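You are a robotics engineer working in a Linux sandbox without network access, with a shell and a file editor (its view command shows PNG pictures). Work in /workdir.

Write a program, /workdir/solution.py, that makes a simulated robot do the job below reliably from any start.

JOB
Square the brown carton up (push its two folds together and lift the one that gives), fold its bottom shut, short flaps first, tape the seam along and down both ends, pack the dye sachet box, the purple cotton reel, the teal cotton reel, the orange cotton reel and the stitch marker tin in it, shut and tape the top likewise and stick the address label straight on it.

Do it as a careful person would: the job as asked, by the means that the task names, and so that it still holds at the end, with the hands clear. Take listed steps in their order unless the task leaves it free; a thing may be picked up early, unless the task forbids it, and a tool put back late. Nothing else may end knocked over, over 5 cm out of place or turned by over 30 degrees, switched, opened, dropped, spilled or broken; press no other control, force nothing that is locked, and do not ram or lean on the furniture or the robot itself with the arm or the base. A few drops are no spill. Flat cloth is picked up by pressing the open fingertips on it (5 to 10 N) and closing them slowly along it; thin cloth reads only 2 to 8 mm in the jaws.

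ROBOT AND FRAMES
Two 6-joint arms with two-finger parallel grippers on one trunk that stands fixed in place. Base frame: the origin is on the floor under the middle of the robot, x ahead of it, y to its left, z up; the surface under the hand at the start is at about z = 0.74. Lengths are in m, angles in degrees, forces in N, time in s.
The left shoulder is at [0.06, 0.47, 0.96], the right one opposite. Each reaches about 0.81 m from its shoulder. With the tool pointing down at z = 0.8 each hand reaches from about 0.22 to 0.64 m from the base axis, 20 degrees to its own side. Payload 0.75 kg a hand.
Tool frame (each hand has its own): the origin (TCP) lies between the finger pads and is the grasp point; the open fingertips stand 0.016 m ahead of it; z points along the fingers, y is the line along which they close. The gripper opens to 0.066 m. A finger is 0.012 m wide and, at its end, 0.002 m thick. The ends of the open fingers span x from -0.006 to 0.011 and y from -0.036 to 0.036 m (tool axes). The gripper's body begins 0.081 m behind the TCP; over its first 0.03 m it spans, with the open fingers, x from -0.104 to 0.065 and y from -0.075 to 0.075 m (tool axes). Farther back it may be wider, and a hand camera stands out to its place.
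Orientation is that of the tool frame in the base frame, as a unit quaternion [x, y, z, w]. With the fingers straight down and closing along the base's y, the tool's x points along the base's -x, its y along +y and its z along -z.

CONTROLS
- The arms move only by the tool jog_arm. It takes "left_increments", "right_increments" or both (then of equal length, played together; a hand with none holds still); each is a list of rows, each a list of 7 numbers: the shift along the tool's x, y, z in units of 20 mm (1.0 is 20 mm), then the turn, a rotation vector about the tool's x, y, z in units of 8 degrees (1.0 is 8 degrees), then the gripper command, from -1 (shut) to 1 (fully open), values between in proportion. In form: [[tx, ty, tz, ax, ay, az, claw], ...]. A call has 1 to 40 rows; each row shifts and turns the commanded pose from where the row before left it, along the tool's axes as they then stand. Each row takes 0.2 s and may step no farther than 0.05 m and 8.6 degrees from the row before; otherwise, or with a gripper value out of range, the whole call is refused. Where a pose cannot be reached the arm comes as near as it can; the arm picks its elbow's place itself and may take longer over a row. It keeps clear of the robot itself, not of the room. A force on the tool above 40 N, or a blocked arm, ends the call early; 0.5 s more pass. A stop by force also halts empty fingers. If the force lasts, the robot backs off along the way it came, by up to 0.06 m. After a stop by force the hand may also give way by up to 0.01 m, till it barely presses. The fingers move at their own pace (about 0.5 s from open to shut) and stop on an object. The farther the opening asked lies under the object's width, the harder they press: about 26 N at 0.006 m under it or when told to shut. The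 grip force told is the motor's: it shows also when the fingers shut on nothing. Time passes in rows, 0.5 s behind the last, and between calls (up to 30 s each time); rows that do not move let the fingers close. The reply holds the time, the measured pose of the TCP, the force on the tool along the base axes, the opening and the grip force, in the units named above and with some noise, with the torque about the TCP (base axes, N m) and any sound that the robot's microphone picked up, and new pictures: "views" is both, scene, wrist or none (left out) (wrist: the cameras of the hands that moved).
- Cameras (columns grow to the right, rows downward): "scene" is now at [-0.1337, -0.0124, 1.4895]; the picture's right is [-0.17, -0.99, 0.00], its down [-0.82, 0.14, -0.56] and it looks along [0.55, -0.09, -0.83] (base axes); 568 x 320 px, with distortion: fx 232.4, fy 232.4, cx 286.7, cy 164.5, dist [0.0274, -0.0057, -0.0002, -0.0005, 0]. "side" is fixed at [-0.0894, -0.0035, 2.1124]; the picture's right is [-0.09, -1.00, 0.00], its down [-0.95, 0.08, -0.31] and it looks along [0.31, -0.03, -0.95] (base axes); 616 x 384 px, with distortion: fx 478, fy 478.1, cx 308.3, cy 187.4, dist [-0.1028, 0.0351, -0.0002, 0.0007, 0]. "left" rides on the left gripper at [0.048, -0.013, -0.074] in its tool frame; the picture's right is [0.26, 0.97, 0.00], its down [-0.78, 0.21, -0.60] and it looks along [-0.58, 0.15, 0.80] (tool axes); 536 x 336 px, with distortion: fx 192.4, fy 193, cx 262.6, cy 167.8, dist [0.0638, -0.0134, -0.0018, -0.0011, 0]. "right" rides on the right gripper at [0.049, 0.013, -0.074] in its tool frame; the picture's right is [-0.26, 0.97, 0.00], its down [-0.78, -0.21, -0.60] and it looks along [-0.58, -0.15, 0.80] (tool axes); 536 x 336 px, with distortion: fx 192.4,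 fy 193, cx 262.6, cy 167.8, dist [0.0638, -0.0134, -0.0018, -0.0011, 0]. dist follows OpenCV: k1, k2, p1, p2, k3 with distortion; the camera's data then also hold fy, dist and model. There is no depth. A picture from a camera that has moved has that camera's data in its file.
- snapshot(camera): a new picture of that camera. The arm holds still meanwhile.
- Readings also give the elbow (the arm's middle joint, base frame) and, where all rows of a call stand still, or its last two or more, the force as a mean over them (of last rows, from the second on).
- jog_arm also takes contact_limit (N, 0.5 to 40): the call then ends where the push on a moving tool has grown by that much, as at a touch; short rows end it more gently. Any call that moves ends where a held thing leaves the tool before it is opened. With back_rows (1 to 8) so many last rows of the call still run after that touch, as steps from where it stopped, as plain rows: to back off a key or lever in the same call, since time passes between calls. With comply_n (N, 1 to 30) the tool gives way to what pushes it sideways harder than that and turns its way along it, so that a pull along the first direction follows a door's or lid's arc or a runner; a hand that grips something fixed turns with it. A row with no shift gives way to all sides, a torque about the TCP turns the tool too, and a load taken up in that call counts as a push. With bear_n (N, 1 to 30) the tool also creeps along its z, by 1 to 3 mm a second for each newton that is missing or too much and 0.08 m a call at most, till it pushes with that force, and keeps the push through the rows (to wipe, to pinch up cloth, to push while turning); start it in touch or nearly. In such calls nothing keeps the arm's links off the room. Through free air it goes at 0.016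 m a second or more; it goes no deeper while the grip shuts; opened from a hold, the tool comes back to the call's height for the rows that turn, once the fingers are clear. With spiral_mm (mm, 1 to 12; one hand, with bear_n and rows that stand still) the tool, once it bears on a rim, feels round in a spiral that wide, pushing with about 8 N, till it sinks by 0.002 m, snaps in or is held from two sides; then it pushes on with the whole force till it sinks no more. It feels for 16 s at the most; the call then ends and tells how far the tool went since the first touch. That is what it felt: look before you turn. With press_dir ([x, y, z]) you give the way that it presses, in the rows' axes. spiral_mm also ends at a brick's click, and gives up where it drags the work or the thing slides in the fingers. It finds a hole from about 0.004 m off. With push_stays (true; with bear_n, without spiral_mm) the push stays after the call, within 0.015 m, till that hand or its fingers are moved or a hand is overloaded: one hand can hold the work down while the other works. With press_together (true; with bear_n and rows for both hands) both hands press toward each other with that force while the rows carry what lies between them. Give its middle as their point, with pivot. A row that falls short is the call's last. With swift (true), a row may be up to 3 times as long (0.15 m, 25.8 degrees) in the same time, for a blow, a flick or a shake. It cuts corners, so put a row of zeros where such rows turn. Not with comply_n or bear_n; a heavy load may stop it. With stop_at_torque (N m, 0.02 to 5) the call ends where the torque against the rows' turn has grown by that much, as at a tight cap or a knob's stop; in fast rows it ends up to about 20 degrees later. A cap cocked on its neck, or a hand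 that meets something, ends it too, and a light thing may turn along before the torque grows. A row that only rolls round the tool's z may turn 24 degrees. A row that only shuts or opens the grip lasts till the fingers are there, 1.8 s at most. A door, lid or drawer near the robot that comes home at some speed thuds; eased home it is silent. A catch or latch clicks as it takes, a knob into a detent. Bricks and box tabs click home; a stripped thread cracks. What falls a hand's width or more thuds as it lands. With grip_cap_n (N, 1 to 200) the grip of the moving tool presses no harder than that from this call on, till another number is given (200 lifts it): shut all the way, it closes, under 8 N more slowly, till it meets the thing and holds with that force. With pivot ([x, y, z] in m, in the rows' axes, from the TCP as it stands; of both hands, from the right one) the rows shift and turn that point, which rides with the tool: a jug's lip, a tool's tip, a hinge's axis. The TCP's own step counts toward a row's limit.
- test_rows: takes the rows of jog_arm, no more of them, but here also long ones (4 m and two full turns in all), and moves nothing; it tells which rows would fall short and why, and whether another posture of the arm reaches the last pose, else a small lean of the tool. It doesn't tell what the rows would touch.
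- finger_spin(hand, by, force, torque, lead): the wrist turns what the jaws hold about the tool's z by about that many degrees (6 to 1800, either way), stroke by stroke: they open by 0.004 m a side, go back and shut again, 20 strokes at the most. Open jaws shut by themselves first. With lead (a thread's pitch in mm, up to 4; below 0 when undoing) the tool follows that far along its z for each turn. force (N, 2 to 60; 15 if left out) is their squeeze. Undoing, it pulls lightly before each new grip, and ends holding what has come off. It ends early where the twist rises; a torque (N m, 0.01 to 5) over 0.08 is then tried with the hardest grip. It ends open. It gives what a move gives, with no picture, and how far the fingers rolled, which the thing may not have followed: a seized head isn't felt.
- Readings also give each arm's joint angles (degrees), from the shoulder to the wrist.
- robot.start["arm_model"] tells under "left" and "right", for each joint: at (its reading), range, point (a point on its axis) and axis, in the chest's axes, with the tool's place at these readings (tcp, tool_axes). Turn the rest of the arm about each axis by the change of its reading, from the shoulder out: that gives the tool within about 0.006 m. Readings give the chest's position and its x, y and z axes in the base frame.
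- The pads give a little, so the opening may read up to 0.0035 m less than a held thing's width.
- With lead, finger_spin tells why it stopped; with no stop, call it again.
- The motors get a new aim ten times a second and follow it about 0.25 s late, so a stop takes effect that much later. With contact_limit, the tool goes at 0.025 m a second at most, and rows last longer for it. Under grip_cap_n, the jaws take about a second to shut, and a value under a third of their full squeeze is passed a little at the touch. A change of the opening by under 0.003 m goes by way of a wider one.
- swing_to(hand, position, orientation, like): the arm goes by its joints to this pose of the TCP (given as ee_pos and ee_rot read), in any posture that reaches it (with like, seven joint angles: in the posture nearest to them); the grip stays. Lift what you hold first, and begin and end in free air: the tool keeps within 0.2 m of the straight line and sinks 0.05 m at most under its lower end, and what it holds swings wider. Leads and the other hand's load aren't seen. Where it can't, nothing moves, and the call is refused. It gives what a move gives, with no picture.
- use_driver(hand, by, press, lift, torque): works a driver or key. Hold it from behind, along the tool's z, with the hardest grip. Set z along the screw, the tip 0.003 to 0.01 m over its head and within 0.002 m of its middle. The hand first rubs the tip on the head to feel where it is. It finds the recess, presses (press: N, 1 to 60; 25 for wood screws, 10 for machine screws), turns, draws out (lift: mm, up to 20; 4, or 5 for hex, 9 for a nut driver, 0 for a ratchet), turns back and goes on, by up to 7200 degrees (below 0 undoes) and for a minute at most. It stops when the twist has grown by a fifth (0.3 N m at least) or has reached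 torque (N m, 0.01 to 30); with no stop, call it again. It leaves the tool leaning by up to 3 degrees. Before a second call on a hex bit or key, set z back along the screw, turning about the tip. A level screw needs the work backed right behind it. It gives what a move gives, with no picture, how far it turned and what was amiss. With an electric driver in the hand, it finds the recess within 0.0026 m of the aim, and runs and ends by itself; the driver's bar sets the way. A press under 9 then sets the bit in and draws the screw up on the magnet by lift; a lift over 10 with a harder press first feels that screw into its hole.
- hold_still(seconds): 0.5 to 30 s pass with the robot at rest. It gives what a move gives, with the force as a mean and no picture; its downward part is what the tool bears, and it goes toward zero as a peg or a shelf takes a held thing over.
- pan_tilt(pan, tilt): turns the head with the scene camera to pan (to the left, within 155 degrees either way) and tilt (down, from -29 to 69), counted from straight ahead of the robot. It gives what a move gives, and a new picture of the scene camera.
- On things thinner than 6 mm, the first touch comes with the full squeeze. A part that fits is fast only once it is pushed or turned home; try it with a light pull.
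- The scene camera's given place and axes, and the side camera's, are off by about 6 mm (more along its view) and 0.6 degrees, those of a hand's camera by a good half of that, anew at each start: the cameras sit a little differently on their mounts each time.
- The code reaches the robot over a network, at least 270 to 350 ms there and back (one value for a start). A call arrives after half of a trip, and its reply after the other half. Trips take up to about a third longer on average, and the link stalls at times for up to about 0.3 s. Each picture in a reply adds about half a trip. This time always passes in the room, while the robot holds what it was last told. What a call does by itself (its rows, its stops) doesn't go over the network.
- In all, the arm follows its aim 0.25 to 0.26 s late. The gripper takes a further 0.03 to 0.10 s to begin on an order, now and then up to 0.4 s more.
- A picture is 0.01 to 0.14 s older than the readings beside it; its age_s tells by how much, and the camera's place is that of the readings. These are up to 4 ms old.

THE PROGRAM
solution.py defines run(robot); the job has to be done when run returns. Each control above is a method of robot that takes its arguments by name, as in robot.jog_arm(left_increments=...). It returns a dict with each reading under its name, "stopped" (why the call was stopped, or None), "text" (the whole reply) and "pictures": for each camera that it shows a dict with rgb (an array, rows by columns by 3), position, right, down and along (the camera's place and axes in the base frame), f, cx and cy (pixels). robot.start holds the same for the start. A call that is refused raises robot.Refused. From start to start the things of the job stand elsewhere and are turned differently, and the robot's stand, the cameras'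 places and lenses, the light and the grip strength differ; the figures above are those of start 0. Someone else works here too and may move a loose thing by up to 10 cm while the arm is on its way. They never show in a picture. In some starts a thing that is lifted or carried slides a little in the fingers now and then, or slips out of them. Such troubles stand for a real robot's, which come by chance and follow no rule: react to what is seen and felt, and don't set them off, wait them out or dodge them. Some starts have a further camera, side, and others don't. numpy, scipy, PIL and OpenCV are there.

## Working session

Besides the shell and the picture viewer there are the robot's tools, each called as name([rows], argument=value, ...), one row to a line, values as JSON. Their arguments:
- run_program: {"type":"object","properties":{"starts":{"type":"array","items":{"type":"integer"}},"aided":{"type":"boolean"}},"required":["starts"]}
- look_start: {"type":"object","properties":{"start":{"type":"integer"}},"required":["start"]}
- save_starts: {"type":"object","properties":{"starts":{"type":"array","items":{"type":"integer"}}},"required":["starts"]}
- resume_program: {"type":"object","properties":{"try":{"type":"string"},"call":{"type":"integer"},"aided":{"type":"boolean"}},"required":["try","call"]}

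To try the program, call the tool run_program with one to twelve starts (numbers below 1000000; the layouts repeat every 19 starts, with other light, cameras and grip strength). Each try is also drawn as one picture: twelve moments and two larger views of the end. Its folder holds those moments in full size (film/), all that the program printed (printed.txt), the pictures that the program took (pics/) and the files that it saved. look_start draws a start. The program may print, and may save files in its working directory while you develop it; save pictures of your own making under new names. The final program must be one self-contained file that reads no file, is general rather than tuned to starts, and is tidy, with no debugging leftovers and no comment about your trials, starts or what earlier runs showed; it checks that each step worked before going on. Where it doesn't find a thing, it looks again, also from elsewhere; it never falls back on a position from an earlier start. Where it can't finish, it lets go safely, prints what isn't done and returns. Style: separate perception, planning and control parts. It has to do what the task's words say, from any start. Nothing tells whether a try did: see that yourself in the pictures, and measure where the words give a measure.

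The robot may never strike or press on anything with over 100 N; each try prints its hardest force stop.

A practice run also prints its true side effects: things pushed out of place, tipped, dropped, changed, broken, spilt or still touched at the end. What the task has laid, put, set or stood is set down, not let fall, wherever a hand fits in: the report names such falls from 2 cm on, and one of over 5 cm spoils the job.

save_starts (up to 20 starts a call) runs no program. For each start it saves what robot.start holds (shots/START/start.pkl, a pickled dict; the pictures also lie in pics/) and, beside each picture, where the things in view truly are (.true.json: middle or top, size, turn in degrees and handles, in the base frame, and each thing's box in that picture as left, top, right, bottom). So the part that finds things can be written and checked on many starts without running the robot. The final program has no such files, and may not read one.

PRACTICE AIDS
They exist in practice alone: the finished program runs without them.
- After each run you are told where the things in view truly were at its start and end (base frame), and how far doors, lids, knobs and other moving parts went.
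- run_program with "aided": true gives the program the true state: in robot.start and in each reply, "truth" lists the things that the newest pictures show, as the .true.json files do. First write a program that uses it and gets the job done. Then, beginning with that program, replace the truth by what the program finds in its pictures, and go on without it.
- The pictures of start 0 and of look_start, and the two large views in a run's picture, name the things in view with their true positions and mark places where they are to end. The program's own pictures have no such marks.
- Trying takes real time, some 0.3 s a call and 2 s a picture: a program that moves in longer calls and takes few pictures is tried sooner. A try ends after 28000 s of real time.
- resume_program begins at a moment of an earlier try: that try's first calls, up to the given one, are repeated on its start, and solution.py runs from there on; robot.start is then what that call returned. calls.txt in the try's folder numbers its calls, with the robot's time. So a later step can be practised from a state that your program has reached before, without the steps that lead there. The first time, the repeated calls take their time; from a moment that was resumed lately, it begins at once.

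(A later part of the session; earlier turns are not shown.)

```bash
cd /workdir; cat dev/src/5_job.py
```

```text
# ======================================================================================
# The job
# ======================================================================================

HEAD = (-10.0, 52.0)
UNSEEN = [block(shift(0.4, 0, TABLE), (1.0, 2.0, 0.14))]
LOW_THINGS = block(shift(0.4, 0, TABLE), (1.0, 2.0, 0.05))
THINGS = ("leaflet", "address label", "tape gun", *sorted(ITEMS, key=lambda name: "reel" not in name))
WIDTHS = {"tape gun": 0.023, **{name: size[1] for name, size in ITEMS.items()}}


@dataclass(frozen=True)
class Hold:
    """What a hand holds, a place for it on the table, and the hand's way down to that place."""
    name: str
    place: np.ndarray
    way: list


class Job:
    """The steps of the job, and what is known of the table."""

    def __init__(self, robot):
        self.arms = Arms(robot)
        self.calibration = Calibration()
        self.table = self.stations = None
        self.carton, self.doubts = None, []
        self.places, self.holds, self.used = {}, {}, []
        self.gun_grip, self.label_askew = HANGING_GRIP, 0.0

    def steps(self):
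        """What each step does, and the step."""
        return [("look round", self.survey), ("square the carton", self.square), ("stand it on its top", self.stand_up),
                ("fold the bottom's short flaps", lambda: self.fold_short_flaps(self.stations.bottom)),
                ("fold the bottom's long flaps", self.fold_long_flaps), ("tape the bottom", self.tape),
                ("turn the carton upright", self.turn_upright), ("open the top wide", self.spread_long_flaps),
                *((f"pack the {name}", partial(self.pack, name)) for name in ITEMS),
                ("fold the top's short flaps", lambda: self.fold_short_flaps(self.stations.top)),
                ("fold the top's long flaps", self.fold_long_flaps), ("tape the top", self.tape),
                ("take the label", self.take_label), ("stick the label on", self.lay_label),
                ("smooth the label", self.smooth_label), ("take the hands clear", self.let_go)]

    def persist(self, step, tries=6):
        """Makes room and does a step; where that fails, frees the hands, looks at things afresh and tries again."""
        for attempt in range(tries):
            try:
                if attempt:
                    self.let_go()
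                    self.take_stock()
                self.make_room()
                return step()
            except Failure as failure:
                if attempt == tries - 1:
                    raise
                print(f"Trying again: {failure}.")
                say("   @", *(f"{x.name}:{x.lineno}" for x in traceback.extract_tb(failure.__traceback__)[1:4]))  #DEV

    # ---- Getting about

    def obstacles(self, *without):
        if self.stations is None:
            return UNSEEN + [BASE_PLATE]
        return bulks(self.places, *without) + [BASE_PLATE, self.carton.bulk()]

    def travel(self, **poses):
        self.arms.travel(self.obstacles() + [LOW_THINGS], **poses)

    def approach(self, paths):
        """Takes the hands to the beginning of their paths and along them."""
        self.travel(**{side: path[0].pose for side, path in paths.items()})
        self.arms.grip(rows=2, **{side: path[0].opening for side, path in paths.items()})
        self.arms.move(STEADY, **paths)
        self.arms.settle(*paths)

    def let_go(self):
        """Puts back what the hands hold, and takes them out of the way."""
        arms = self.arms
        for side in [side for side in self.holds if not self.grips(side, self.holds[side].name)]:
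            print(f"The {self.holds.pop(side).name} has slipped from the fingers.")
            arms.hands[side].load = None
        low = [side for side in SIDES if clearance(apply(arms.goal(side).pose, hand_points()), self.obstacles()) < 0.03]
        for side in low:
            if arms.hands[side].load is None:
                arms.grip(**{side: max(0.05, arms.goal(side).opening)})
        for side in low:
            for back in (0.015, 0.0):
                with suppress(Failure):
                    arms.move(STEADY, **{side: shift(z=0.08) @ arms.goal(side).pose @ shift(z=-back)})
                    break
        for side in list(self.holds):
            self.put_back(side)
        for side in SIDES:
            self.travel(**{side: HOME[side]})

    # ---- Looking

    def look(self, camera):
        return self.calibration.correct(Shot(camera, *self.arms.snapshot(camera)))

    def survey(self):
        """Calibrates arms and cameras on the flat carton, finds the things and chooses where to work."""
        arms = self.arms
        for side in SIDES:
            arms.swing(side, HOME[side])
        arms.grip(rows=1, left=FULL_OPENING, right=FULL_OPENING)
        arms.turn_head(*HEAD)
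        shots = [self.look("scene")]
        self.calibration.balance(shots)
        flat = search_carton([self.calibration.correct(shots[0])], lying_carton(placed(0.35, -0.1, TABLE, -90)), 0.25, range(-40, 41, 4))
        middle, views = origin(flat.pose), {}
        for side in SIDES:
            beside = np.array([0.38, middle[1] + 0.37 * OUTWARD[side], TABLE])
            poses = calibration_poses(side, middle + 0.04 * OUTWARD[side] * Y)
            for pose in poses + [lookout(side, beside, [beside + (-0.1, 0, 0.32)], UNSEEN)]:
                arms.travel(UNSEEN, **{side: pose})
                shots.append(self.look(side))
            views[side] = [shots[0], shots[-1]]
            arms.travel(UNSEEN, **{side: HOME[side]})
        self.calibration.balance(shots)
        self.carton, misfits = self.calibration.solve(shots, flat)
        if not confirmed(shots, self.carton, misfits):
            raise Failure("the flat carton is not to be seen")
        for side in SIDES:
            arms.hands[side].offsets = self.calibration.offsets[side]
        self.table = table_top(shots[0])
        y = origin(self.carton.bed())[1]
        for name in THINGS:
            centre, radius = {"leaflet": ((0.55, y - 0.07), 0.15), "tape gun": ((0.42, y - 0.42), 0.2)}.get(name, ((0.38, y + 0.32), 0.3))
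            self.notice(name, views["right" if name == "tape gun" else "left"], centre, radius)
        self.seek_missing()
        self.stations = choose_stations(self.carton.bed(), self.places, self.table)
        say("   stations", *((origin(p)[:2], round(heading(p))) for p in (self.carton.bed(), *vars(self.stations).values())))  #DEV

    def take_stock(self):
        """Finds the carton and the things anew."""
        if self.stations is not None:
            self.observe_carton()
            self.seek_missing()

    def notice(self, name, shots, centre, radius, **threshold):
        """Notes the place of a thing if the pictures show it."""
        place = find(shots, name, centre, radius, bulks(self.places, name) + [BASE_PLATE, self.carton.bulk()], **threshold)
        say("   ", name, None if place is None else (origin(place)[:2].round(3).tolist(), round(heading(place))), "%.2f" % find.score)  #DEV
        if place is not None:
            self.places[name] = place
        return place is not None

    def review(self, shots):
        """Notes the new places of the things that the pictures show to have been moved."""
        for name in [name for name in THINGS[1:] if name in self.places]:
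            centre = origin(self.places[name])
            if find(shots, name, centre, 0.012, self.obstacles(name)) is None:
                self.notice(name, shots, centre, 0.13)

    def seek_missing(self):
        for name in THINGS:
            if name not in [*self.places, *self.used]:
                self.seek(name)

    def seek(self, name):
        """Looks for a thing all over the table."""
        for side in sorted(SIDES, key=lambda side: (side == "right") != (name in ("tape gun", "leaflet"))):
            for x, y in ((0.42, 0.25), (0.3, 0.1), (0.5, 0.08), (0.3, 0.38), (0.52, 0.38)):
                target = np.array([x, y * OUTWARD[side] - 0.1 * (side == "right"), TABLE])
                eyes = [target + (-back, 0, up) for up in (0.26, 0.32) for back in (0.04, 0.1)]
                with suppress(Unreachable):
                    self.travel(**{side: lookout(side, target, eyes, self.obstacles(), self.arms.goal(side).pose)})
                if self.notice(name, [self.look(side)], target, 0.2):
                    return
            self.travel(**{side: HOME[side]})
        raise Failure(f"the {name} is nowhere to be seen")

    def sight(self, name, side):
        """Looks at a thing from near by, and returns the small motion from its expected place to the true one."""
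        expected, shots = self.places.pop(name), [self.look(side)]
        if self.notice(name, shots, origin(expected), 0.12) or self.notice(name, shots, origin(expected), 0.01, least=0.2):
            self.places[name] = self.places[name] @ turn(Z, 180 * (apart(self.places[name], expected)[1] > 90))
            distance, angle = apart(self.places[name], expected)
            if distance < 0.012 and angle < 10:
                return self.places[name] @ inverse(expected)
        raise Failure(f"the {name} is not where it was")

    def expect(self, carton, *others):
        """Before the carton is handled: checks that it is still there, and notes what it should and may become."""
        if not covers([self.look("scene")], self.carton):
            say("      before", covers.last)  #DEV
            raise Failure("the carton is not where it was")
        say("      before", covers.last)  #DEV
        self.carton, self.doubts = carton, [*others, self.carton]

    def observe_carton(self):
        """Looks at the carton with all three cameras and updates its model."""
        middle = origin(self.carton.pose)
        for back in (0.06, -0.02):
            eyes = {side: [(middle[0] - back, middle[1] + out * OUTWARD[side], middle[2] + up)
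                           for out, up in ((0.2, 0.22), (0.26, 0.24), (0.34, 0.26))] for side in SIDES}
            shots = self.look_at({side: middle for side in SIDES}, eyes)
            carton = locate_carton(shots, [self.carton, *self.doubts])
            if carton is not None:
                say("   carton", origin(carton.pose), round(heading(carton.pose), 1), round(carton.skew, 1), np.round(carton.upper))  #DEV
                self.carton, self.doubts = carton, []
                self.review(shots)
                return
        raise Failure("the carton is not to be seen as it should be")

    def look_at(self, targets, eyes):
        """Pictures from the head, and from each free hand of its target from one of its eyes."""
        eyes = {side: eyes[side] for side in SIDES if self.arms.hands[side].load is None}
        self.arms.grip(rows=1, **{side: FULL_OPENING for side in eyes})
        self.travel(**{side: lookout(side, targets[side], eyes[side], self.obstacles(), self.arms.goal(side).pose) for side in eyes})
        return [self.look(camera) for camera in (*eyes, "scene")]

    # ---- Loose things

    def grips(self, side, name):
        """Whether the fingers are as far apart as a thing is wide."""
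        return abs(self.arms.opening(side) - WIDTHS[name] + 0.0017) < 0.005

    def take(self, side, name, load, lift):
        """Closes a hand that is at its grasp, and lifts the thing."""
        arms, grasp = self.arms, self.arms.goal(side).pose
        arms.grip(**{side: 0.0})
        place = self.places.pop(name)
        if not self.grips(side, name):
            raise Failure(f"the fingers did not close on the {name}")
        self.holds[side] = Hold(name, place, [shift(z=lift) @ grasp, grasp])
        arms.hands[side].load = load
        arms.move(CAREFUL, **{side: shift(z=lift) @ grasp})

    def set_down(self, side, way, opening):
        """Lowers what a hand holds along a way, and opens the hand."""
        arms = self.arms
        self.travel(**{side: way[0]})
        arms.move(CAREFUL, **{side: way[1:-1] + [shift(z=0.012) @ way[-1]]})
        arms.hands[side].load = None
        arms.move(GENTLE, **{side: way[-1]})
        if not self.grips(side, self.holds[side].name):
            raise Failure(f"the {self.holds[side].name} is no longer in the hand")
        arms.grip(**{side: opening})
        del self.holds[side]

    def put_back(self, side):
        hold = self.holds[side]
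        self.set_down(side, hold.way, wide_enough(hold.name) if hold.name in ITEMS else FULL_OPENING)
        self.places[hold.name] = hold.place
        self.arms.move(STEADY, **{side: way_off(hold.name, hold.place, hold.way[-1])})
        self.notice(hold.name, [self.look(side)], origin(hold.place), 0.03)

    def pick(self, side, name, tilt):
        arms = self.arms
        grasp, ease = item_grasp(side, name, self.places[name], tilt, self.obstacles(name))
        say("   pick", name, tilt, round(ease, 1), side)  #DEV
        if ease < 0:
            raise Unreachable(f"the {side} hand cannot get at the {name}")
        self.travel(**{side: hover(grasp)})
        arms.grip(rows=1, **{side: FULL_OPENING})
        grasp = self.sight(name, side) @ grasp
        arms.move(STEADY, **{side: grasp @ shift(z=-0.045)})
        arms.settle(side)
        self.sight(name, side)
        arms.grip(rows=1, **{side: wide_enough(name)})
        arms.move(GENTLE, **{side: grasp})
        self.take(side, name, ITEM_LOAD, 0.06)

    def make_room(self):
        """Moves the things that are in the way of the work, or that could not be taken for packing."""
        for _ in range(3 * len(ITEMS) if self.stations else 0):
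            upright = self.carton.lower == SHUT
            open_carton = self.carton if upright else standing_carton(self.stations.pack, SHUT).with_flaps(long=SPREAD)
            busy = self.stations.busy(self.carton.bed() if self.carton.lying else None)
            transfer = Clearing(busy, self.table, self.carton.bulk(), open_carton.bulk()).next_transfer(self.places)
            if transfer is None:
                return
            name, side = transfer.name, transfer.side
            self.travel(**{other: HOME[other] for other in SIDES if other != side})
            self.pick(side, name, transfer.tilt)
            pose, _ = item_grasp(side, name, transfer.spot, transfer.tilt, self.obstacles())
            self.holds[side] = Hold(name, transfer.spot, [shift(z=0.06) @ pose, pose])
            self.put_back(side)

    def pack(self, name):
        arms = self.arms
        if name not in self.used:
            self.travel(right=HOME["right"])
            self.pick("left", name, SLOTS[name][4])
            way = packing_way(self.carton, name)
            self.set_down("left", way, ITEMS[name][1] + 0.008)
            self.used.append(name)
            arms.move(STEADY, left=way[1])
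            arms.move(STEADY, left=Goal(way[0], opening=FULL_OPENING))
            self.look("left")  #DEV
            say("   ", [(t["name"][:6], np.round(apply(inverse(self.carton.pose), np.array(t["centre"])) * 1000 + (0, 0, 52)).astype(int).tolist(), t.get("tilt")) for t in self.arms.robot.last.get("truth", []) if t["name"] in self.used[-1:]])  #DEV
        if len(self.used) == len(ITEMS):
            self.observe_carton()

    # ---- Erecting and folding

    def drag(self, top, motion, opening):
        """Slides the carton over the table, pressing on a frame on its top."""
        above = self.carton.corners()[:, 2].max() + 0.07 - top[2, 3]
        approach, touch, drag, leave = sliding_goals(top, motion @ top, above, opening)
        self.travel(left=HOME["left"])
        self.approach({"right": approach})
        self.expect(replace(self.carton, pose=motion @ self.carton.pose))
        self.arms.touch(right=touch)
        self.arms.move(GENTLE, right=drag)
        self.arms.move(STEADY, right=leave)
        self.observe_carton()

    def draw_in(self):
        self.observe_carton()
        for _ in range(5):
            bed, middle = self.carton.bed(), shift(HALF_WIDTH, 0, FLAT_HEIGHT)
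            distance, angle = apart(bed, self.stations.bed)
            if max(distance / 0.01, angle / 4) < (1 if self.carton.skew < 30 else 3):
                return
            self.drag(*flat_pull(bed @ middle, self.stations.bed @ middle), 0.0)
        raise Failure("the flat carton does not follow the fingers")

    def square(self):
        self.draw_in()
        arms, bed = self.arms, self.carton.bed()
        if self.carton.skew < 74:
            approach, touch, squeeze, bend = (fold_goals(bed, part) for part in unfolding(self.carton.skew if self.carton.skew > 6 else FLAT_SKEW))
            self.approach(approach)
            self.expect(*(lying_carton(bed, skew) for skew in (82, 62, 42, 22)))
            arms.touch(**touch)
            arms.move(GENTLE, **squeeze)
            arms.move(GENTLE, **bend)
            arms.move(CAREFUL, **fold_goals(bed, FOLD_LEAVE))
            self.observe_carton()
        if not 74 <= self.carton.skew <= 106:
            raise Failure("the carton did not stay square")

    def turn_over(self, stages, turned):
        approach, squeeze, carry, lower, release = map(wall_goals, stages)
        self.approach(approach)
        self.expect(turned)
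        self.arms.move(GENTLE, **squeeze)
        self.arms.move(STEADY, **carry)
        if apart(*map(self.arms.pose, SIDES))[0] < 2 * (HALF_LENGTH + FINGERTIP) - 0.02:
            raise Failure("the carton has slipped from the fingers")
        self.arms.move(STEADY, **lower)
        self.arms.move(GENTLE, **release)
        self.observe_carton()

    def stand_up(self):
        if self.carton.lying:
            standing = replace(standing_carton(self.stations.pack), skew=self.carton.skew)
            self.turn_over(standing_up(self.carton, standing), standing)
        if self.carton.lying:
            raise Failure("the carton is still lying")

    def turn_upright(self):
        if self.carton.lower != SHUT:
            upright = replace(standing_carton(self.stations.pack, SHUT), skew=180 - self.carton.skew)
            self.turn_over(turning_upright(self.carton, upright), upright)
        if self.carton.lower != SHUT:
            raise Failure("the carton is still upside down")

    def fold_short_flaps(self, place):
        """Folds the short flaps in, and carries the carton by them to where it is taped."""
        arms, rim = self.arms, self.carton.rim
        approach, sweep, pinch = map(short_flap_goals, short_flap_fold(rim))
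        folded = self.carton.with_flaps(short=98)
        self.approach(approach)
        self.expect(folded)
        arms.move(CAREFUL, **sweep)
        arms.move(GENTLE, **pinch)
        if not all(CARD < arms.opening(side) < 4 * CARD for side in SIDES):
            raise Failure("the fingers did not pinch the short flaps to their walls")
        self.carton, self.doubts = replace(folded, pose=place).resting(), [folded]
        carry, release = map(short_flap_goals, short_flap_carry(rim, self.carton.rim))
        arms.move(CAREFUL, **carry)
        arms.move(STEADY, **release)
        self.observe_carton()

    def bend_long_flaps(self, goals, stages, rest):
        """Returns the angles at which the flaps have come to rest."""
        approach, bend, back = (goals(self.carton.rim, part) for part in stages)
        self.approach(approach)
        self.expect(self.carton.with_flaps(long=rest), self.carton.with_flaps(long=rest / 2))
        self.arms.move(GENTLE, **bend)
        self.arms.move(STEADY, **back)
        self.observe_carton()
        return self.carton.upper[::2]

    def fold_long_flaps(self):
        if min(self.bend_long_flaps(long_flap_goals, long_flap_fold(min(self.carton.upper[::2])), 46)) < 32:
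            raise Failure("the long flaps did not stay folded")

    def spread_long_flaps(self):
        if max(self.bend_long_flaps(spreading_goals, long_flap_spread(), SPREAD)) > -25:
            raise Failure("the long flaps did not stay open")

    # ---- Taping

    def take_gun(self):
        arms, place = self.arms, self.places["tape gun"]
        grasp = gun_grasp(place, self.obstacles("tape gun"))
        self.travel(right=gun_view(place, grasp))
        grasp = self.sight("tape gun", "right") @ grasp
        arms.move(STEADY, right=[shift(z=0.07) @ grasp, shift(z=0.05) @ grasp])
        self.sight("tape gun", "right")
        arms.move(STEADY, right=shift(z=0.02) @ grasp)
        arms.move(GENTLE, right=grasp)
        self.gun_grip = HANGING_GRIP
        self.take("right", "tape gun", gun_load(self.gun_grip), 0.17)

    def roll(self, stages, pace=GENTLE):
        """Draws the gun through the stages and returns what was heard."""
        self.arms.sounds.clear()
        self.arms.move(pace, right=roller_goals(self.carton.rim, self.gun_grip, stages))
        gun_state(self)  #DEV
        return self.arms.sounds

    def tape(self):
        if self.carton.upper != SHUT or not self.is_taped():
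            self.lay_tape()
            if self.carton.upper != SHUT or not self.is_taped():
                raise Failure("the tape does not run along the seam and down both ends")

    def lay_tape(self):
        arms, rim = self.arms, self.carton.rim
        self.take_gun()
        self.travel(right=roller_goal(rim, self.gun_grip, *TAPE_BESIDE).pose)
        hold = seam_hold(rim)
        self.travel(left=hold[0].pose)
        self.expect(replace(self.carton, upper=SHUT))
        arms.move(STEADY, left=hold[1])
        arms.move(GENTLE, left=hold[2])
        self.roll(TAPE_READY, STEADY)
        grip = locate_gun([self.look("left"), self.look("scene")], arms.pose("right"), self.gun_grip)
        if grip is not None:
            self.gun_grip = grip
        self.roll(TAPE_FAR_WALL)
        self.roll(TAPE_FAR_HALF)
        arms.move(STEADY, left=seam_hold(rim, -0.095)[1])
        self.travel(left=side_hold(rim)[0].pose)
        arms.move(STEADY, left=side_hold(rim))
        self.roll(TAPE_NEAR_HALF)
        self.roll(TAPE_NEAR_WALL)
        self.roll(TAPE_CUT)
        self.roll(TAPE_LEAVE, STEADY)
        self.travel(right=roller_goal(rim, self.gun_grip, *TAPE_BESIDE).pose)
        arms.move(STEADY, left=side_hold(rim)[::-1])
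        self.put_back("right")
        self.observe_carton()

    def is_taped(self):
        rim = self.carton.rim
        ends = {side: apply(rim, (-OUTWARD[side] * HALF_LENGTH, 0, -0.02)) for side in SIDES}
        eyes = {side: apply(rim, grid((0.23, 0.2, 0.17), (-0.09, -0.13), (0.09, 0.14)) * (-OUTWARD[side], -OUTWARD[side], 1)) for side in SIDES}
        shares = taped_shares(self.look_at(ends, eyes), rim)
        say("   tape", shares.round(2))  #DEV
        return shares.min() > 0.85

    # ---- The label

    def make_way_for_label(self):
        """Slides the carton to where the label can be taken and laid on it; returns how far askew the fingers take it."""
        for _ in range(3):
            place = self.carton.place()
            askew, spot = choose_labelling(place, self.places, self.table)
            say("   askew", askew, origin(spot)[:2].round(2), spot is place)  #DEV
            if spot is place:
                break
            self.drag(self.carton.rim, spot @ inverse(place), FULL_OPENING)
        return askew

    def take_label(self):
        arms = self.arms
        if "address label" in self.places:
            self.label_askew = self.make_way_for_label()
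            middle = origin(self.places["address label"]) + (LABEL_HEIGHT - TABLE) * Z
            eyes = [middle + (-0.08, 0.02, up) for up in (0.17, 0.22)]
            self.travel(right=HOME["right"])
            self.travel(left=lookout("left", middle, eyes, self.obstacles(), arms.goal("left").pose))
            self.sight("address label", "left")
            frame = shift(z=LABEL_HEIGHT - TABLE) @ self.places["address label"]
            self.approach({"left": label_goals(frame, self.label_askew, LABEL_APPROACH)})
            arms.move(GENTLE, left=label_goals(frame, self.label_askew, LABEL_PINCH + LABEL_PEEL))
            arms.hands["left"].load = LABEL_LOAD
            self.places["label feeder"] = self.places.pop("address label")
            self.used.append("address label")

    def lay_label(self):
        """The left hand lays the label down, and slides its glued finger out while the right one holds the label."""
        arms, frame = self.arms, self.carton.rim @ LABEL_ON_RIM
        self.take_label()
        if arms.hands["left"].load is None:
            return
        self.approach({"right": smoothing_goals("right", frame, SMOOTH_READY)})
        self.approach({"left": label_goals(frame, self.label_askew, LABEL_ARRIVE)})
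        error = locate_label([self.look("right"), self.look("scene")], held_label(frame, self.label_askew, LABEL_ARRIVE[-1]), 5)
        if error is None:
            arms.hands["left"].load = None
            self.used.remove("address label")
            del self.places["label feeder"]
            raise Failure("the label is not in the fingers")
        aim = frame @ inverse(error) if abs(heading(error)) > 3.5 or length(origin(error)) > 0.008 else frame
        arms.move(GENTLE, left=label_goals(aim, self.label_askew, LABEL_LAY))
        self.hold_label("right")
        arms.hands["left"].load = None
        arms.move(GENTLE, left=label_goals(aim, self.label_askew, LABEL_LEAVE))

    def hold_label(self, side):
        goals = partial(smoothing_goals, side, self.carton.rim @ LABEL_ON_RIM)
        self.arms.move(CAREFUL, **{side: goals(SMOOTH_DOWN)})
        self.arms.touch(**{side: goals(SMOOTH_TOUCH)})
        self.arms.move(GENTLE, **{side: goals(SMOOTH_HOLD)})

    def smooth_label(self):
        """Each hand rubs its half of the label outwards while the other one holds the carton."""
        arms, frame = self.arms, self.carton.rim @ LABEL_ON_RIM
        for side in ("right", "left"):
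            if not arms.goal(side).push.any():
                self.approach({side: smoothing_goals(side, frame, SMOOTH_DOWN[:1])})
                self.hold_label(side)
        for side in SIDES:
            arms.move(GENTLE, **{side: smoothing_goals(side, frame, SMOOTH_RUB + SMOOTH_HOLD * (side == "left"))})
        arms.move(STEADY, **{side: smoothing_goals(side, frame, SMOOTH_DOWN[::-1]) for side in SIDES})
        self.observe_carton()
        error = locate_label([self.look(camera) for camera in (*SIDES, "scene")], self.carton.rim @ LABEL_ON_RIM, 0.5)
        if error is None or abs(heading(error)) > 6:
            print("The label does not lie straight on the carton.")


def run(robot):
    job = Job(robot)
    steps = job.steps()
    for index, (_, step) in enumerate(steps):
        try:
            job.persist(step)
        except Failure as failure:
            print(f"Stopped: {failure}. Not done: {', '.join(what for what, _ in steps[index:])}.")
            with suppress(Failure):
                job.let_go()
            return
    print("The carton is packed, taped and labelled.")
```

```bash
cd /workdir; cat dev/src/3_planning.py | sed -n 1,420p
```

```text
# ======================================================================================
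# Planning
# ======================================================================================

# The longest step and the largest turn of one row.
BRISK, STEADY, CAREFUL, GENTLE = (0.035, 7.0), (0.015, 5.0), (0.01, 3.0), (0.006, 3.0)
DOWN = aimed((0, 0, 0), -Z, -X)
HOVER = 0.11
HOME = {side: shift(0.3, 0.58 * OUTWARD[side], 1.06) @ DOWN for side in SIDES}


@dataclass(frozen=True)
class Goal:
    """A TCP pose, the force to exert there at a point of the tool frame, and the opening.

    An opening of None keeps the one before.
    """
    pose: np.ndarray
    push: np.ndarray = field(default_factory=lambda: np.zeros(3))
    contact: np.ndarray = field(default_factory=lambda: np.zeros(3))
    opening: float | None = None

    def within(self, frame):
        """The goal in the base frame, if it is given in this frame."""
        return replace(self, pose=frame @ self.pose, push=frame[:3, :3] @ self.push)


@dataclass(frozen=True)
class Load:
    """A held thing: its weight, and its centre and outline in the tool frame."""
    weight: float
    centre: np.ndarray
    points: np.ndarray

    def bulk(self, pose):
        """Small blocks on the outline, with the tool at a pose."""
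        return [Box(pose @ shift(*point), np.full(3, 0.012)) for point in self.points]


# ---- Paths ---------------------------------------------------------------------------

def path_margin(side, poses):
    """The least joint margin along a path; negative also where a joint would have to wrap round."""
    joints = np.array([joints_for(side, pose) for pose in poses])
    if len(joints) > 1 and np.abs(np.diff(joints, axis=0)).max() > 180:
        return -180.0
    return min(joint_margin(row) for row in joints)


def check_path(side, poses, start_joints):
    """Raises unless the arm can follow the poses; it may come back from beyond its range."""
    allowed = min(0.0, joint_margin(start_joints) - 1)
    if path_margin(side, poses) < allowed or np.abs(joints_for(side, poses[0]) - start_joints).max() > 180:
        raise Unreachable(f"the {side} arm cannot reach {np.round(origin(poses[-1]), 2)}")


def goals_of(side, path):
    """A goal or a pose, or a list of them, as a list of goals."""
    goals = [goal if isinstance(goal, Goal) else Goal(goal) for goal in (path if isinstance(path, list) else [path])]
    return [replace(goal, pose=within_reach(side, goal.pose)) for goal in goals]


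def straight_rows(starts, paths, pace):
    """One goal per row along straight lines; the hands pass their goals together."""
    rows = {side: [] for side in paths}
    now = dict(starts)
    for index in range(max(map(len, paths.values()))):
        ends = {}
        for side, path in paths.items():
            end = path[min(index, len(path) - 1)]
            ends[side] = replace(end, opening=now[side].opening) if end.opening is None else end
        count = int(max(max(*np.divide(apart(now[side].pose, end.pose), pace), length(end.push - now[side].push) / 3)
                        for side, end in ends.items())) + 1
        for side, end in ends.items():
            start = now[side]
            rows[side] += [replace(end, pose=blend(start.pose, end.pose, share),
                                   push=start.push + share * (end.push - start.push),
                                   contact=end.contact if end.push.any() else start.contact)
                           for share in np.arange(1, count + 1) / count]
        now = ends
    return rows


def clearance(points, obstacles):
    return min(box.distance(points).min() for box in obstacles)


DETOURS = sorted(grid((0, -15, 15, -35, 35), (0, -8, -16, -28, -42, 12), (0, -15, 15, 35), (0,), (0, -30, 30), (0,)),
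                 key=lambda detour: length(detour * (1, 1, 1, 1, 0.6, 1)))


def joint_path(side, first, last, obstacles, outline):
    """Joint angles from first to last, with the least detour that keeps the arm off the obstacles."""
    def room(joints):
        points = arm_points(side, joints, outline)
        return np.array([box.distance(points).min() for box in obstacles])

    shares = np.linspace(0, 1, 8 + int(np.abs(last - first).max() / 8))[:, None]
    wanted = np.minimum(0.035, np.minimum(room(first) + 0.06 * shares, room(last) + 0.06 * (1 - shares)) - 0.006)
    low, high = np.min([JOINT_RANGE[0] + (0, 0, 12, 0, 0, 0), first, last], axis=0), np.max([JOINT_RANGE[1], first, last], axis=0)
    best, least = None, 0.025
    order = list(range(1, len(shares) - 1))
    for detour in DETOURS:
        path = np.clip(first + shares * (last - first) + np.minimum(1, 4 * np.minimum(shares, 1 - shares)) * detour, low, high)
        lack = 0.0
        for index in list(order):
            lack = max(lack, np.max(wanted[index] - room(path[index])))
            if lack >= least:
                order.sort(key=lambda other: abs(other - index))
                break
        else:
            best, least = path, lack - 0.002
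            if least <= 0:
                break
    if best is None:
        raise Unreachable(f"the {side} arm has no free way to {np.round(origin(tool_pose(side, last)), 2)}")
    say("      lack", round(least + 0.002, 3)) if least > 0.005 else None  #DEV
    return best


def joint_rows(side, start, pose, obstacles, load=None):
    """One goal per row along a free way in the joints' space."""
    outline = hand_points() if load is None else np.vstack([hand_points(), load.points])
    path = joint_path(side, joints_for(side, start.pose), joints_for(side, pose), obstacles, outline)
    poses = [tool_pose(side, joints) for joints in path]
    times = np.cumsum([0] + [np.max(np.divide(apart(a, b), BRISK)) for a, b in itertools.pairwise(poses)])
    ticks = np.linspace(0, times[-1], int(times[-1]) + 2)[1:-1]
    rows = np.column_stack([np.interp(ticks, times, column) for column in path.T])
    return [Goal(step, opening=start.opening) for step in [tool_pose(side, joints) for joints in rows] + [pose]]


def viewpoint(side, eye, target, roll):
    """The TCP pose with the hand's camera at eye, looking at target, rolled about that line."""
    sight = aimed(eye, np.asarray(target) - eye, X + 0.01 * Y) @ turn(Z, roll)
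    return sight @ inverse(aimed(CAMERA_PLACE[side], CAMERA_AXIS[side], -X))


def calibration_poses(side, target, count=8):
    """Poses that see the target from postures as different as may be, in an order with short ways."""
    poses = []
    for x, y, z, roll in grid((0.2, 0.28, 0.36), (-0.06, 0.04, 0.14, 0.24), (0.98, 1.06), range(0, 360, 30)):
        pose = viewpoint(side, np.array([x, target[1] + y * OUTWARD[side], z]), target, roll)
        hand, joints = apply(pose, hand_points()), joints_for(side, pose)
        easy = joint_margin(joints) > 12 and joints[2] < 135 and abs(joints[3]) < 110
        if easy and hand[:, 2].min() > 0.89 and hand[:, 0].max() < 0.5:
            poses.append(pose)
    if len(poses) < count:
        raise Unreachable(f"the {side} hand cannot look at the carton")
    joints = np.array([joints_for(side, pose) for pose in poses]) * (1, 1, 1, 1, 1, 0.5)
    home = joints_for(side, HOME[side]) * (1, 1, 1, 1, 1, 0.5)
    chosen = [np.argmin(length(joints - home))]
    while len(chosen) < count:
        chosen.append(np.argmax(length(joints[:, None] - joints[chosen]).min(axis=1)))
    order = min(itertools.permutations(chosen),
                key=lambda way: np.abs(np.diff([home, *joints[list(way)], home], axis=0)).max(axis=1).sum())
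    return [poses[index] for index in order]


def lookout(side, target, eyes, obstacles, near=None):
    """The pose nearest to near that sees the target from the first of the eyes that allows one."""
    near = joints_for(side, HOME[side] if near is None else near)
    for eye in eyes:
        poses = [viewpoint(side, np.array(eye, float), target, roll) for roll in range(0, 360, 15)]
        poses = [pose for pose in poses if joint_margin(joints_for(side, pose)) > 3
                 and clearance(apply(pose, hand_points()), obstacles) > 0.02]
        if poses:
            return min(poses, key=lambda pose: length(joints_for(side, pose) - near))
    raise Unreachable(f"the {side} hand cannot look at {np.round(target, 2)}")


# ---- Handling the carton with both hands ---------------------------------------------
# The left hand works at the carton's -x end, the right one at its +x end.

def both(goal_at, stages):
    """A path for each hand: goal_at(end, *stage) for all stages, where end is -1 or 1."""
    return {side: [goal_at(-OUTWARD[side], *stage) for stage in stages] for side in SIDES}


def between(first, second, count):
    return [blend(first, second, share) for share in np.arange(1, count + 1) / count]


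def edge_goal(point, inward, tilt, push):
    """The open fingertips side by side, tilted from straight down towards inward; level, they end on the point."""
    edge = np.array([FINGER_WIDTH / 2 * (1 if tilt > 90 else -1), 0, FINGERTIP])
    point = point - edge[0] * Z
    pose = aimed(point, sin(tilt) * inward - cos(tilt) * Z, -cos(tilt) * inward - sin(tilt) * Z) @ shift(*-edge)
    return Goal(pose, push, edge, FULL_OPENING)


def press_goal(frame, point, inward, lean, force):
    """The open fingertips side by side on something level."""
    pose = fingertips(point + FINGER_WIDTH / 2 * sin(lean) * Z, sin(lean) * inward - cos(lean) * Z, -inward)
    return Goal(pose, -force * Z, FINGERTIP * Z, FULL_OPENING).within(frame)


def flat_pull(middle, goal):
    """Where shut fingers press on the flat carton to draw a frame on its middle towards a goal, and the motion to expect.

    Drawn off its middle it turns as it goes. The turn comes first; a later pull can make up for the way.
    """
    wanted, weight, gyration = inverse(middle) @ goal, 0.3, 0.112
    points = grid(np.linspace(-0.11, 0.11, 23), np.linspace(-0.04, 0.04, 17), (0,))
    turning = np.cross(Z, points) / gyration**2
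    lack, ease = np.radians(heading(wanted)) - turning @ origin(wanted), weight**-2 + length(turning)**2
    best = np.argmin(np.abs(lack) / np.sqrt(ease) + 0.02 * length(points))
    way = origin(wanted) + turning[best] * lack[best] / ease[best]
    return middle @ shift(*points[best]), middle @ placed(*way, np.degrees(turning[best] @ way)) @ inverse(middle)


def sliding_goals(start, goal, above, opening):
    """The right hand comes from above, presses on the carton and draws a frame on its top from start to goal.

    Returns the goals of the approach, the touch, the drag and the way up.
    """
    def goal_at(frame, height, force, drag=0.0):
        press = press_goal(frame, height * Z, -X, 14, force)
        return replace(press, push=press.push + drag * unit(origin(goal) - origin(start)), opening=opening)

    return ([goal_at(start, above, 0), goal_at(start, 0.015, 0)], [goal_at(start, 0, 0)],
            [goal_at(start, 0, 10), goal_at(start, 0, 10, 5), goal_at(goal, 0, 10, 5), goal_at(goal, 0, 10), goal_at(goal, 0.012, 0)],
            [goal_at(goal, above, 0)])


def fold_goals(bed, stages):
    """Holds the two outer folds of the lying tube.

    A stage gives the skew, how far the lower long wall is raised about the fold that stays on the
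    table, the left hand's tilt, the squeeze, and how far the hands stay out from and above the folds.
    The right hand stays nearly upright, or its fold would slide up the fingers.
    """
    def goal_at(end, skew, raised, tilt, force, gap=0.0, lift=0.0):
        pivot = np.array([HALF_LENGTH - CARD, 0, CARD])
        folds = {-1: pivot + 2 * (HALF_LENGTH - CARD) * (sin(raised) * Z - cos(raised) * X),
                 1: pivot + 2 * (HALF_WIDTH - CARD) * (sin(skew - raised) * Z + cos(skew - raised) * X)}
        if end > 0:
            tilt, above = np.interp(skew, (50, 135), (14, 25)), np.interp(skew, (20, 50), (-0.003, -0.005))
        else:
            above = np.interp(tilt, (45, 85), (0, 0.005))
        point = folds[end] + end * gap * X + (lift + above) * Z
        point[2] = max(point[2], FINGER_WIDTH * sin(tilt) + lift) - FINGER_WIDTH / 2
        weight = 1.5 * Z * (end < 0 and raised == 0 and force > 0)
        return edge_goal(point, -end * X, tilt, force * unit(folds[-end] - folds[end]) - weight).within(bed)
    return both(goal_at, stages)


def unfolding(skew):
    """The stages that come down beside the folds, touch the table, squeeze, and open the tube from a skew.

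    Card springs back, so they go well beyond square.
    """
    tilt = np.interp(skew, (20, 35, 50, 85), (14, 20, 30, 45))
    bend = [(10, 0, 14, 12), (10, 0, 14, 19), (20, 0, 14, 14), (35, 0, 20, 9), (50, 0, 30, 6),
            (75, 8, 50, 4), (100, 26, 75, 3), (130, 43, 90, 3), (139, 47, 90, 2)]
    return ([(0, 0, tilt, 0, 0.015, lift) for lift in (0.06, 0.009)], [(0, 0, tilt, 0, 0.015)],
            [(skew, 0, tilt, 0, 0.012), (skew, 0, tilt, 0), (skew, 0, tilt, np.interp(skew, (20, 75), (12, 4)))],
            [stage for stage in bend if stage[0] > skew + 5])


FOLD_LEAVE = [(115, 24, 75, 2), (98, 4, 52, 1), (85, 0, 45, 0, 0.012, 0.01), (85, 0, 45, 0, 0.03, 0.06)]


def wall_goals(stages):
    """Presses the open fingertips on the middles of both short walls.

    A stage gives the frame in the tube's middle, the hands' tilt in it, their squeeze and their gap.
    """
    def goal_at(end, frame, tilt, force, gap=0.0):
        return edge_goal(end * (HALF_LENGTH + gap) * X, -end * X, tilt, -end * force * X).within(frame)
    return both(goal_at, stages)


WALL_SQUEEZE = 12.0


def turning_over(start, goal, tilts, roll):
    """Takes the tube by its short walls, rolls it in the air and sets it down.

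    Start and goal are the frames of the grip, with the hands' tilts in them. Returns the stages
    of five parts: approach, squeeze, lift and roll, lower, let go.
    """
    unrolled = shift(*np.array([0.34, goal[1, 3], 0.98]) - origin(goal)) @ goal @ turn(X, roll)
    approach = [(shift(z=0.05) @ start, tilts[0], 0, 0.03), (start, tilts[0], 0, 0.015)]
    squeeze = [(start, tilts[0], 0), (start, tilts[0], WALL_SQUEEZE), (shift(z=0.02) @ start, tilts[0], WALL_SQUEEZE)]
    lifted = shift(z=0.1) @ start
    carry = [(frame, tilts[0], WALL_SQUEEZE) for frame in [lifted] + between(lifted, unrolled, 6)]
    carry += [(unrolled @ turn(X, -angle), 90, WALL_SQUEEZE) for angle in np.linspace(0, roll, 7)]
    lower = [(shift(z=height) @ goal, tilts[1], WALL_SQUEEZE) for height in (0.07, 0.015)]
    release = [(goal, tilts[1], WALL_SQUEEZE), (goal, tilts[1], 0), (goal, tilts[1], 0, 0.03),
               (shift(z=0.06) @ goal, tilts[1], 0, 0.045)]
    return approach, squeeze, carry, lower, release


def standing_up(lying, standing):
    return turning_over(lying.pose @ turn(X, -90), standing.pose @ turn(X, -90), (65, 90), 90)


def turning_upright(bottom_up, upright):
    return turning_over(bottom_up.pose @ shift(z=-0.012), upright.pose @ shift(z=0.012) @ turn(X, 180), (50, 130), 180)


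PINCH_OPENING = 0.058


def short_flap_goals(stages):
    """Straddles both short walls from above.

    A stage gives the rim's frame, how far the middle between the fingertips is inside of and above
    the flap's hinge, and the opening.
    """
    def goal_at(end, rim, inside, height, opening):
        point = (end * (HALF_LENGTH - CARD - inside), 0.01, height)
        return Goal(fingertips(point, sin(10) * Y - cos(10) * Z, -Y), opening=opening).within(rim)
    return both(goal_at, stages)


def short_flap_fold(rim):
    """The inner fingers sweep the flaps in and down; pinched flat to the walls, they stay folded.

    Returns the stages of the approach, the sweep and the pinch.
    """
    sweep = [(-0.03, 0.04), (0, 0.04), (0.02, 0.034), (0.034, 0.018), (0.04, -0.002), (0.032, -0.027)]
    return ([(rim, -0.075, height, PINCH_OPENING) for height in (0.09, 0.04)],
            [(rim, inside - PINCH_OPENING / 2, height, PINCH_OPENING) for inside, height in sweep],
            [(rim, 0.002, -0.027, opening) for opening in (0.05, 0.04, 0.03, 0.02, 0.01, 0, 0, 0)])


def short_flap_carry(rim, goal):
    """Returns the stages that carry the pinched carton to another rim frame, and that let it go there."""
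    lifted = [shift(z=0.015) @ frame for frame in [rim] + between(rim, goal, 10)]
    return ([(frame, 0.002, -0.027, 0) for frame in lifted + [goal]],
            [(goal, 0.002, -0.027, opening) for opening in (0.033, 0.05, 0.05)] + [(goal, 0.002, 0.03, 0.05), (goal, -0.06, 0.04, 0.05)])


FLAP_REACH = 0.057


def long_flap_place(inward, angle, reach):
    """A point in the middle plane of a long flap, and the way that it goes when the flap is folded in."""
    hinge = -(HALF_WIDTH - CARD / 2) * inward - CARD / 2 * Z
    return hinge + reach * (cos(angle) * Z + sin(angle) * inward), cos(angle) * inward - sin(angle) * Z


def long_flap_goals(rim, stages):
    """Pushes both long flaps in with the open fingertips: the left hand the one at +y.

    A stage gives the flaps' angle, the force on them, and how far the fingertips stay off the flaps
    and beyond their usual place on them.
    """
    def goal_at(end, angle, force, gap=0.0, beyond=0.0):
        point, normal = long_flap_place(end * Y, angle, FLAP_REACH + beyond)
        lean = 44 - 12 * end
        pose = fingertips(point - (0.0055 + gap) * normal + 0.6 * end * beyond * X, sin(lean) * end * Y - cos(lean) * Z, -end * Y)
        return Goal(pose, force * normal, FINGERTIP * Z, FULL_OPENING).within(rim)
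    return both(goal_at, stages)


def spreading_goals(rim, stages):
    """Pushes both long flaps out with the shut fingertips, the left hand the one at -y; the stages are as above."""
    def goal_at(end, angle, force, gap=0.0, beyond=0.0):
        point, normal = long_flap_place(-end * Y, angle, FLAP_REACH + beyond)
        pose = fingertips(point + (0.0055 + gap) * normal, -0.2 * end * Y - 0.45 * end * X - Z, -end * Y)
        return Goal(pose, -force * normal, FINGERTIP * Z, 0.0).within(rim)
    return both(goal_at, stages)


def creasing_force(angle, rest=0.0):
    """What it takes to bend a long flap from where it rests to an angle."""
    return 0.008 * min(abs(angle - rest), 8 + 0.39 * abs(angle)) / FLAP_REACH


def long_flap_fold(start):
    """The stages of the approach to flaps that stand at the start angle, of the fold, and of the way back."""
    return ([(start, 0, 0.04, 0.05), (start, 0, 0.02)],
            [(angle, creasing_force(angle, start)) for angle in np.linspace(start, 90, 14)],
            [(angle, creasing_force(max(angle, 45), 45)) for angle in range(83, 20, -10)] + [(20, 0, 0.05, 0.04)])


SPREAD = -37


def long_flap_spread():
    """The like stages for bending the upright flaps out, to make room for the hand that packs."""
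    return ([(0, 0, 0.01, 0.06), (0, 0, 0.01, 0.008)],
            [(angle, creasing_force(angle), 0, 0.008 * (1 + angle / 80)) for angle in np.linspace(0, -80, 11)],
            [(angle, creasing_force(min(angle, -42), -42)) for angle in range(-72, -20, 10)] + [(-22, 0, 0, 0.06)])


# ---- Picking and packing -------------------------------------------------------------

# Where each thing goes: along and across the carton from its middle, the height of what it stands on, and
# the hand's turn and tilt. All keep to the middle, since the short flaps sweep through the ends when they are folded.
SLOTS = {"dye sachet box": (-0.029, -0.031, 0.005, -90, -16), "purple cotton reel": (0.026, -0.043, 0.005, -90, -20),
         "teal cotton reel": (0.022, 0.012, 0.005, 68, -10), "orange cotton reel": (-0.022, 0.043, 0.005, 108, -20),
         "stitch marker tin": (0.0, 0.0275, 0.006 + REEL[2], 90, -12)}
ITEM_LOAD = Load(0.3, np.zeros(3), grid((-0.04, 0.04), (-0.025, 0.025), (0.04,)))


def item_grip(name, tilt):
    """The TCP's pose in a thing's frame: from above, across its width, tilted about the line between the fingers."""
    return shift(z=max(ITEMS[name][2] - 0.018, 0.01)) @ DOWN @ turn(Y, tilt) @ shift(z=-FINGERTIP)


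def hover(pose):
    """Where the hand's camera has a thing in view before it is taken."""
    return pose @ shift(z=-HOVER)


def wide_enough(name):
    """The opening with which the fingers go round a thing."""
    return min(ITEMS[name][1] + 0.016, FULL_OPENING)


def grasp_ease(side, pose, opening, obstacles):
    """1 or more where a hand has room enough to come, take a thing and lift it; negative where it cannot."""
    margin = path_margin(side, [hover(pose), pose, shift(z=0.06) @ pose])
    if margin < 0:
        return margin
```

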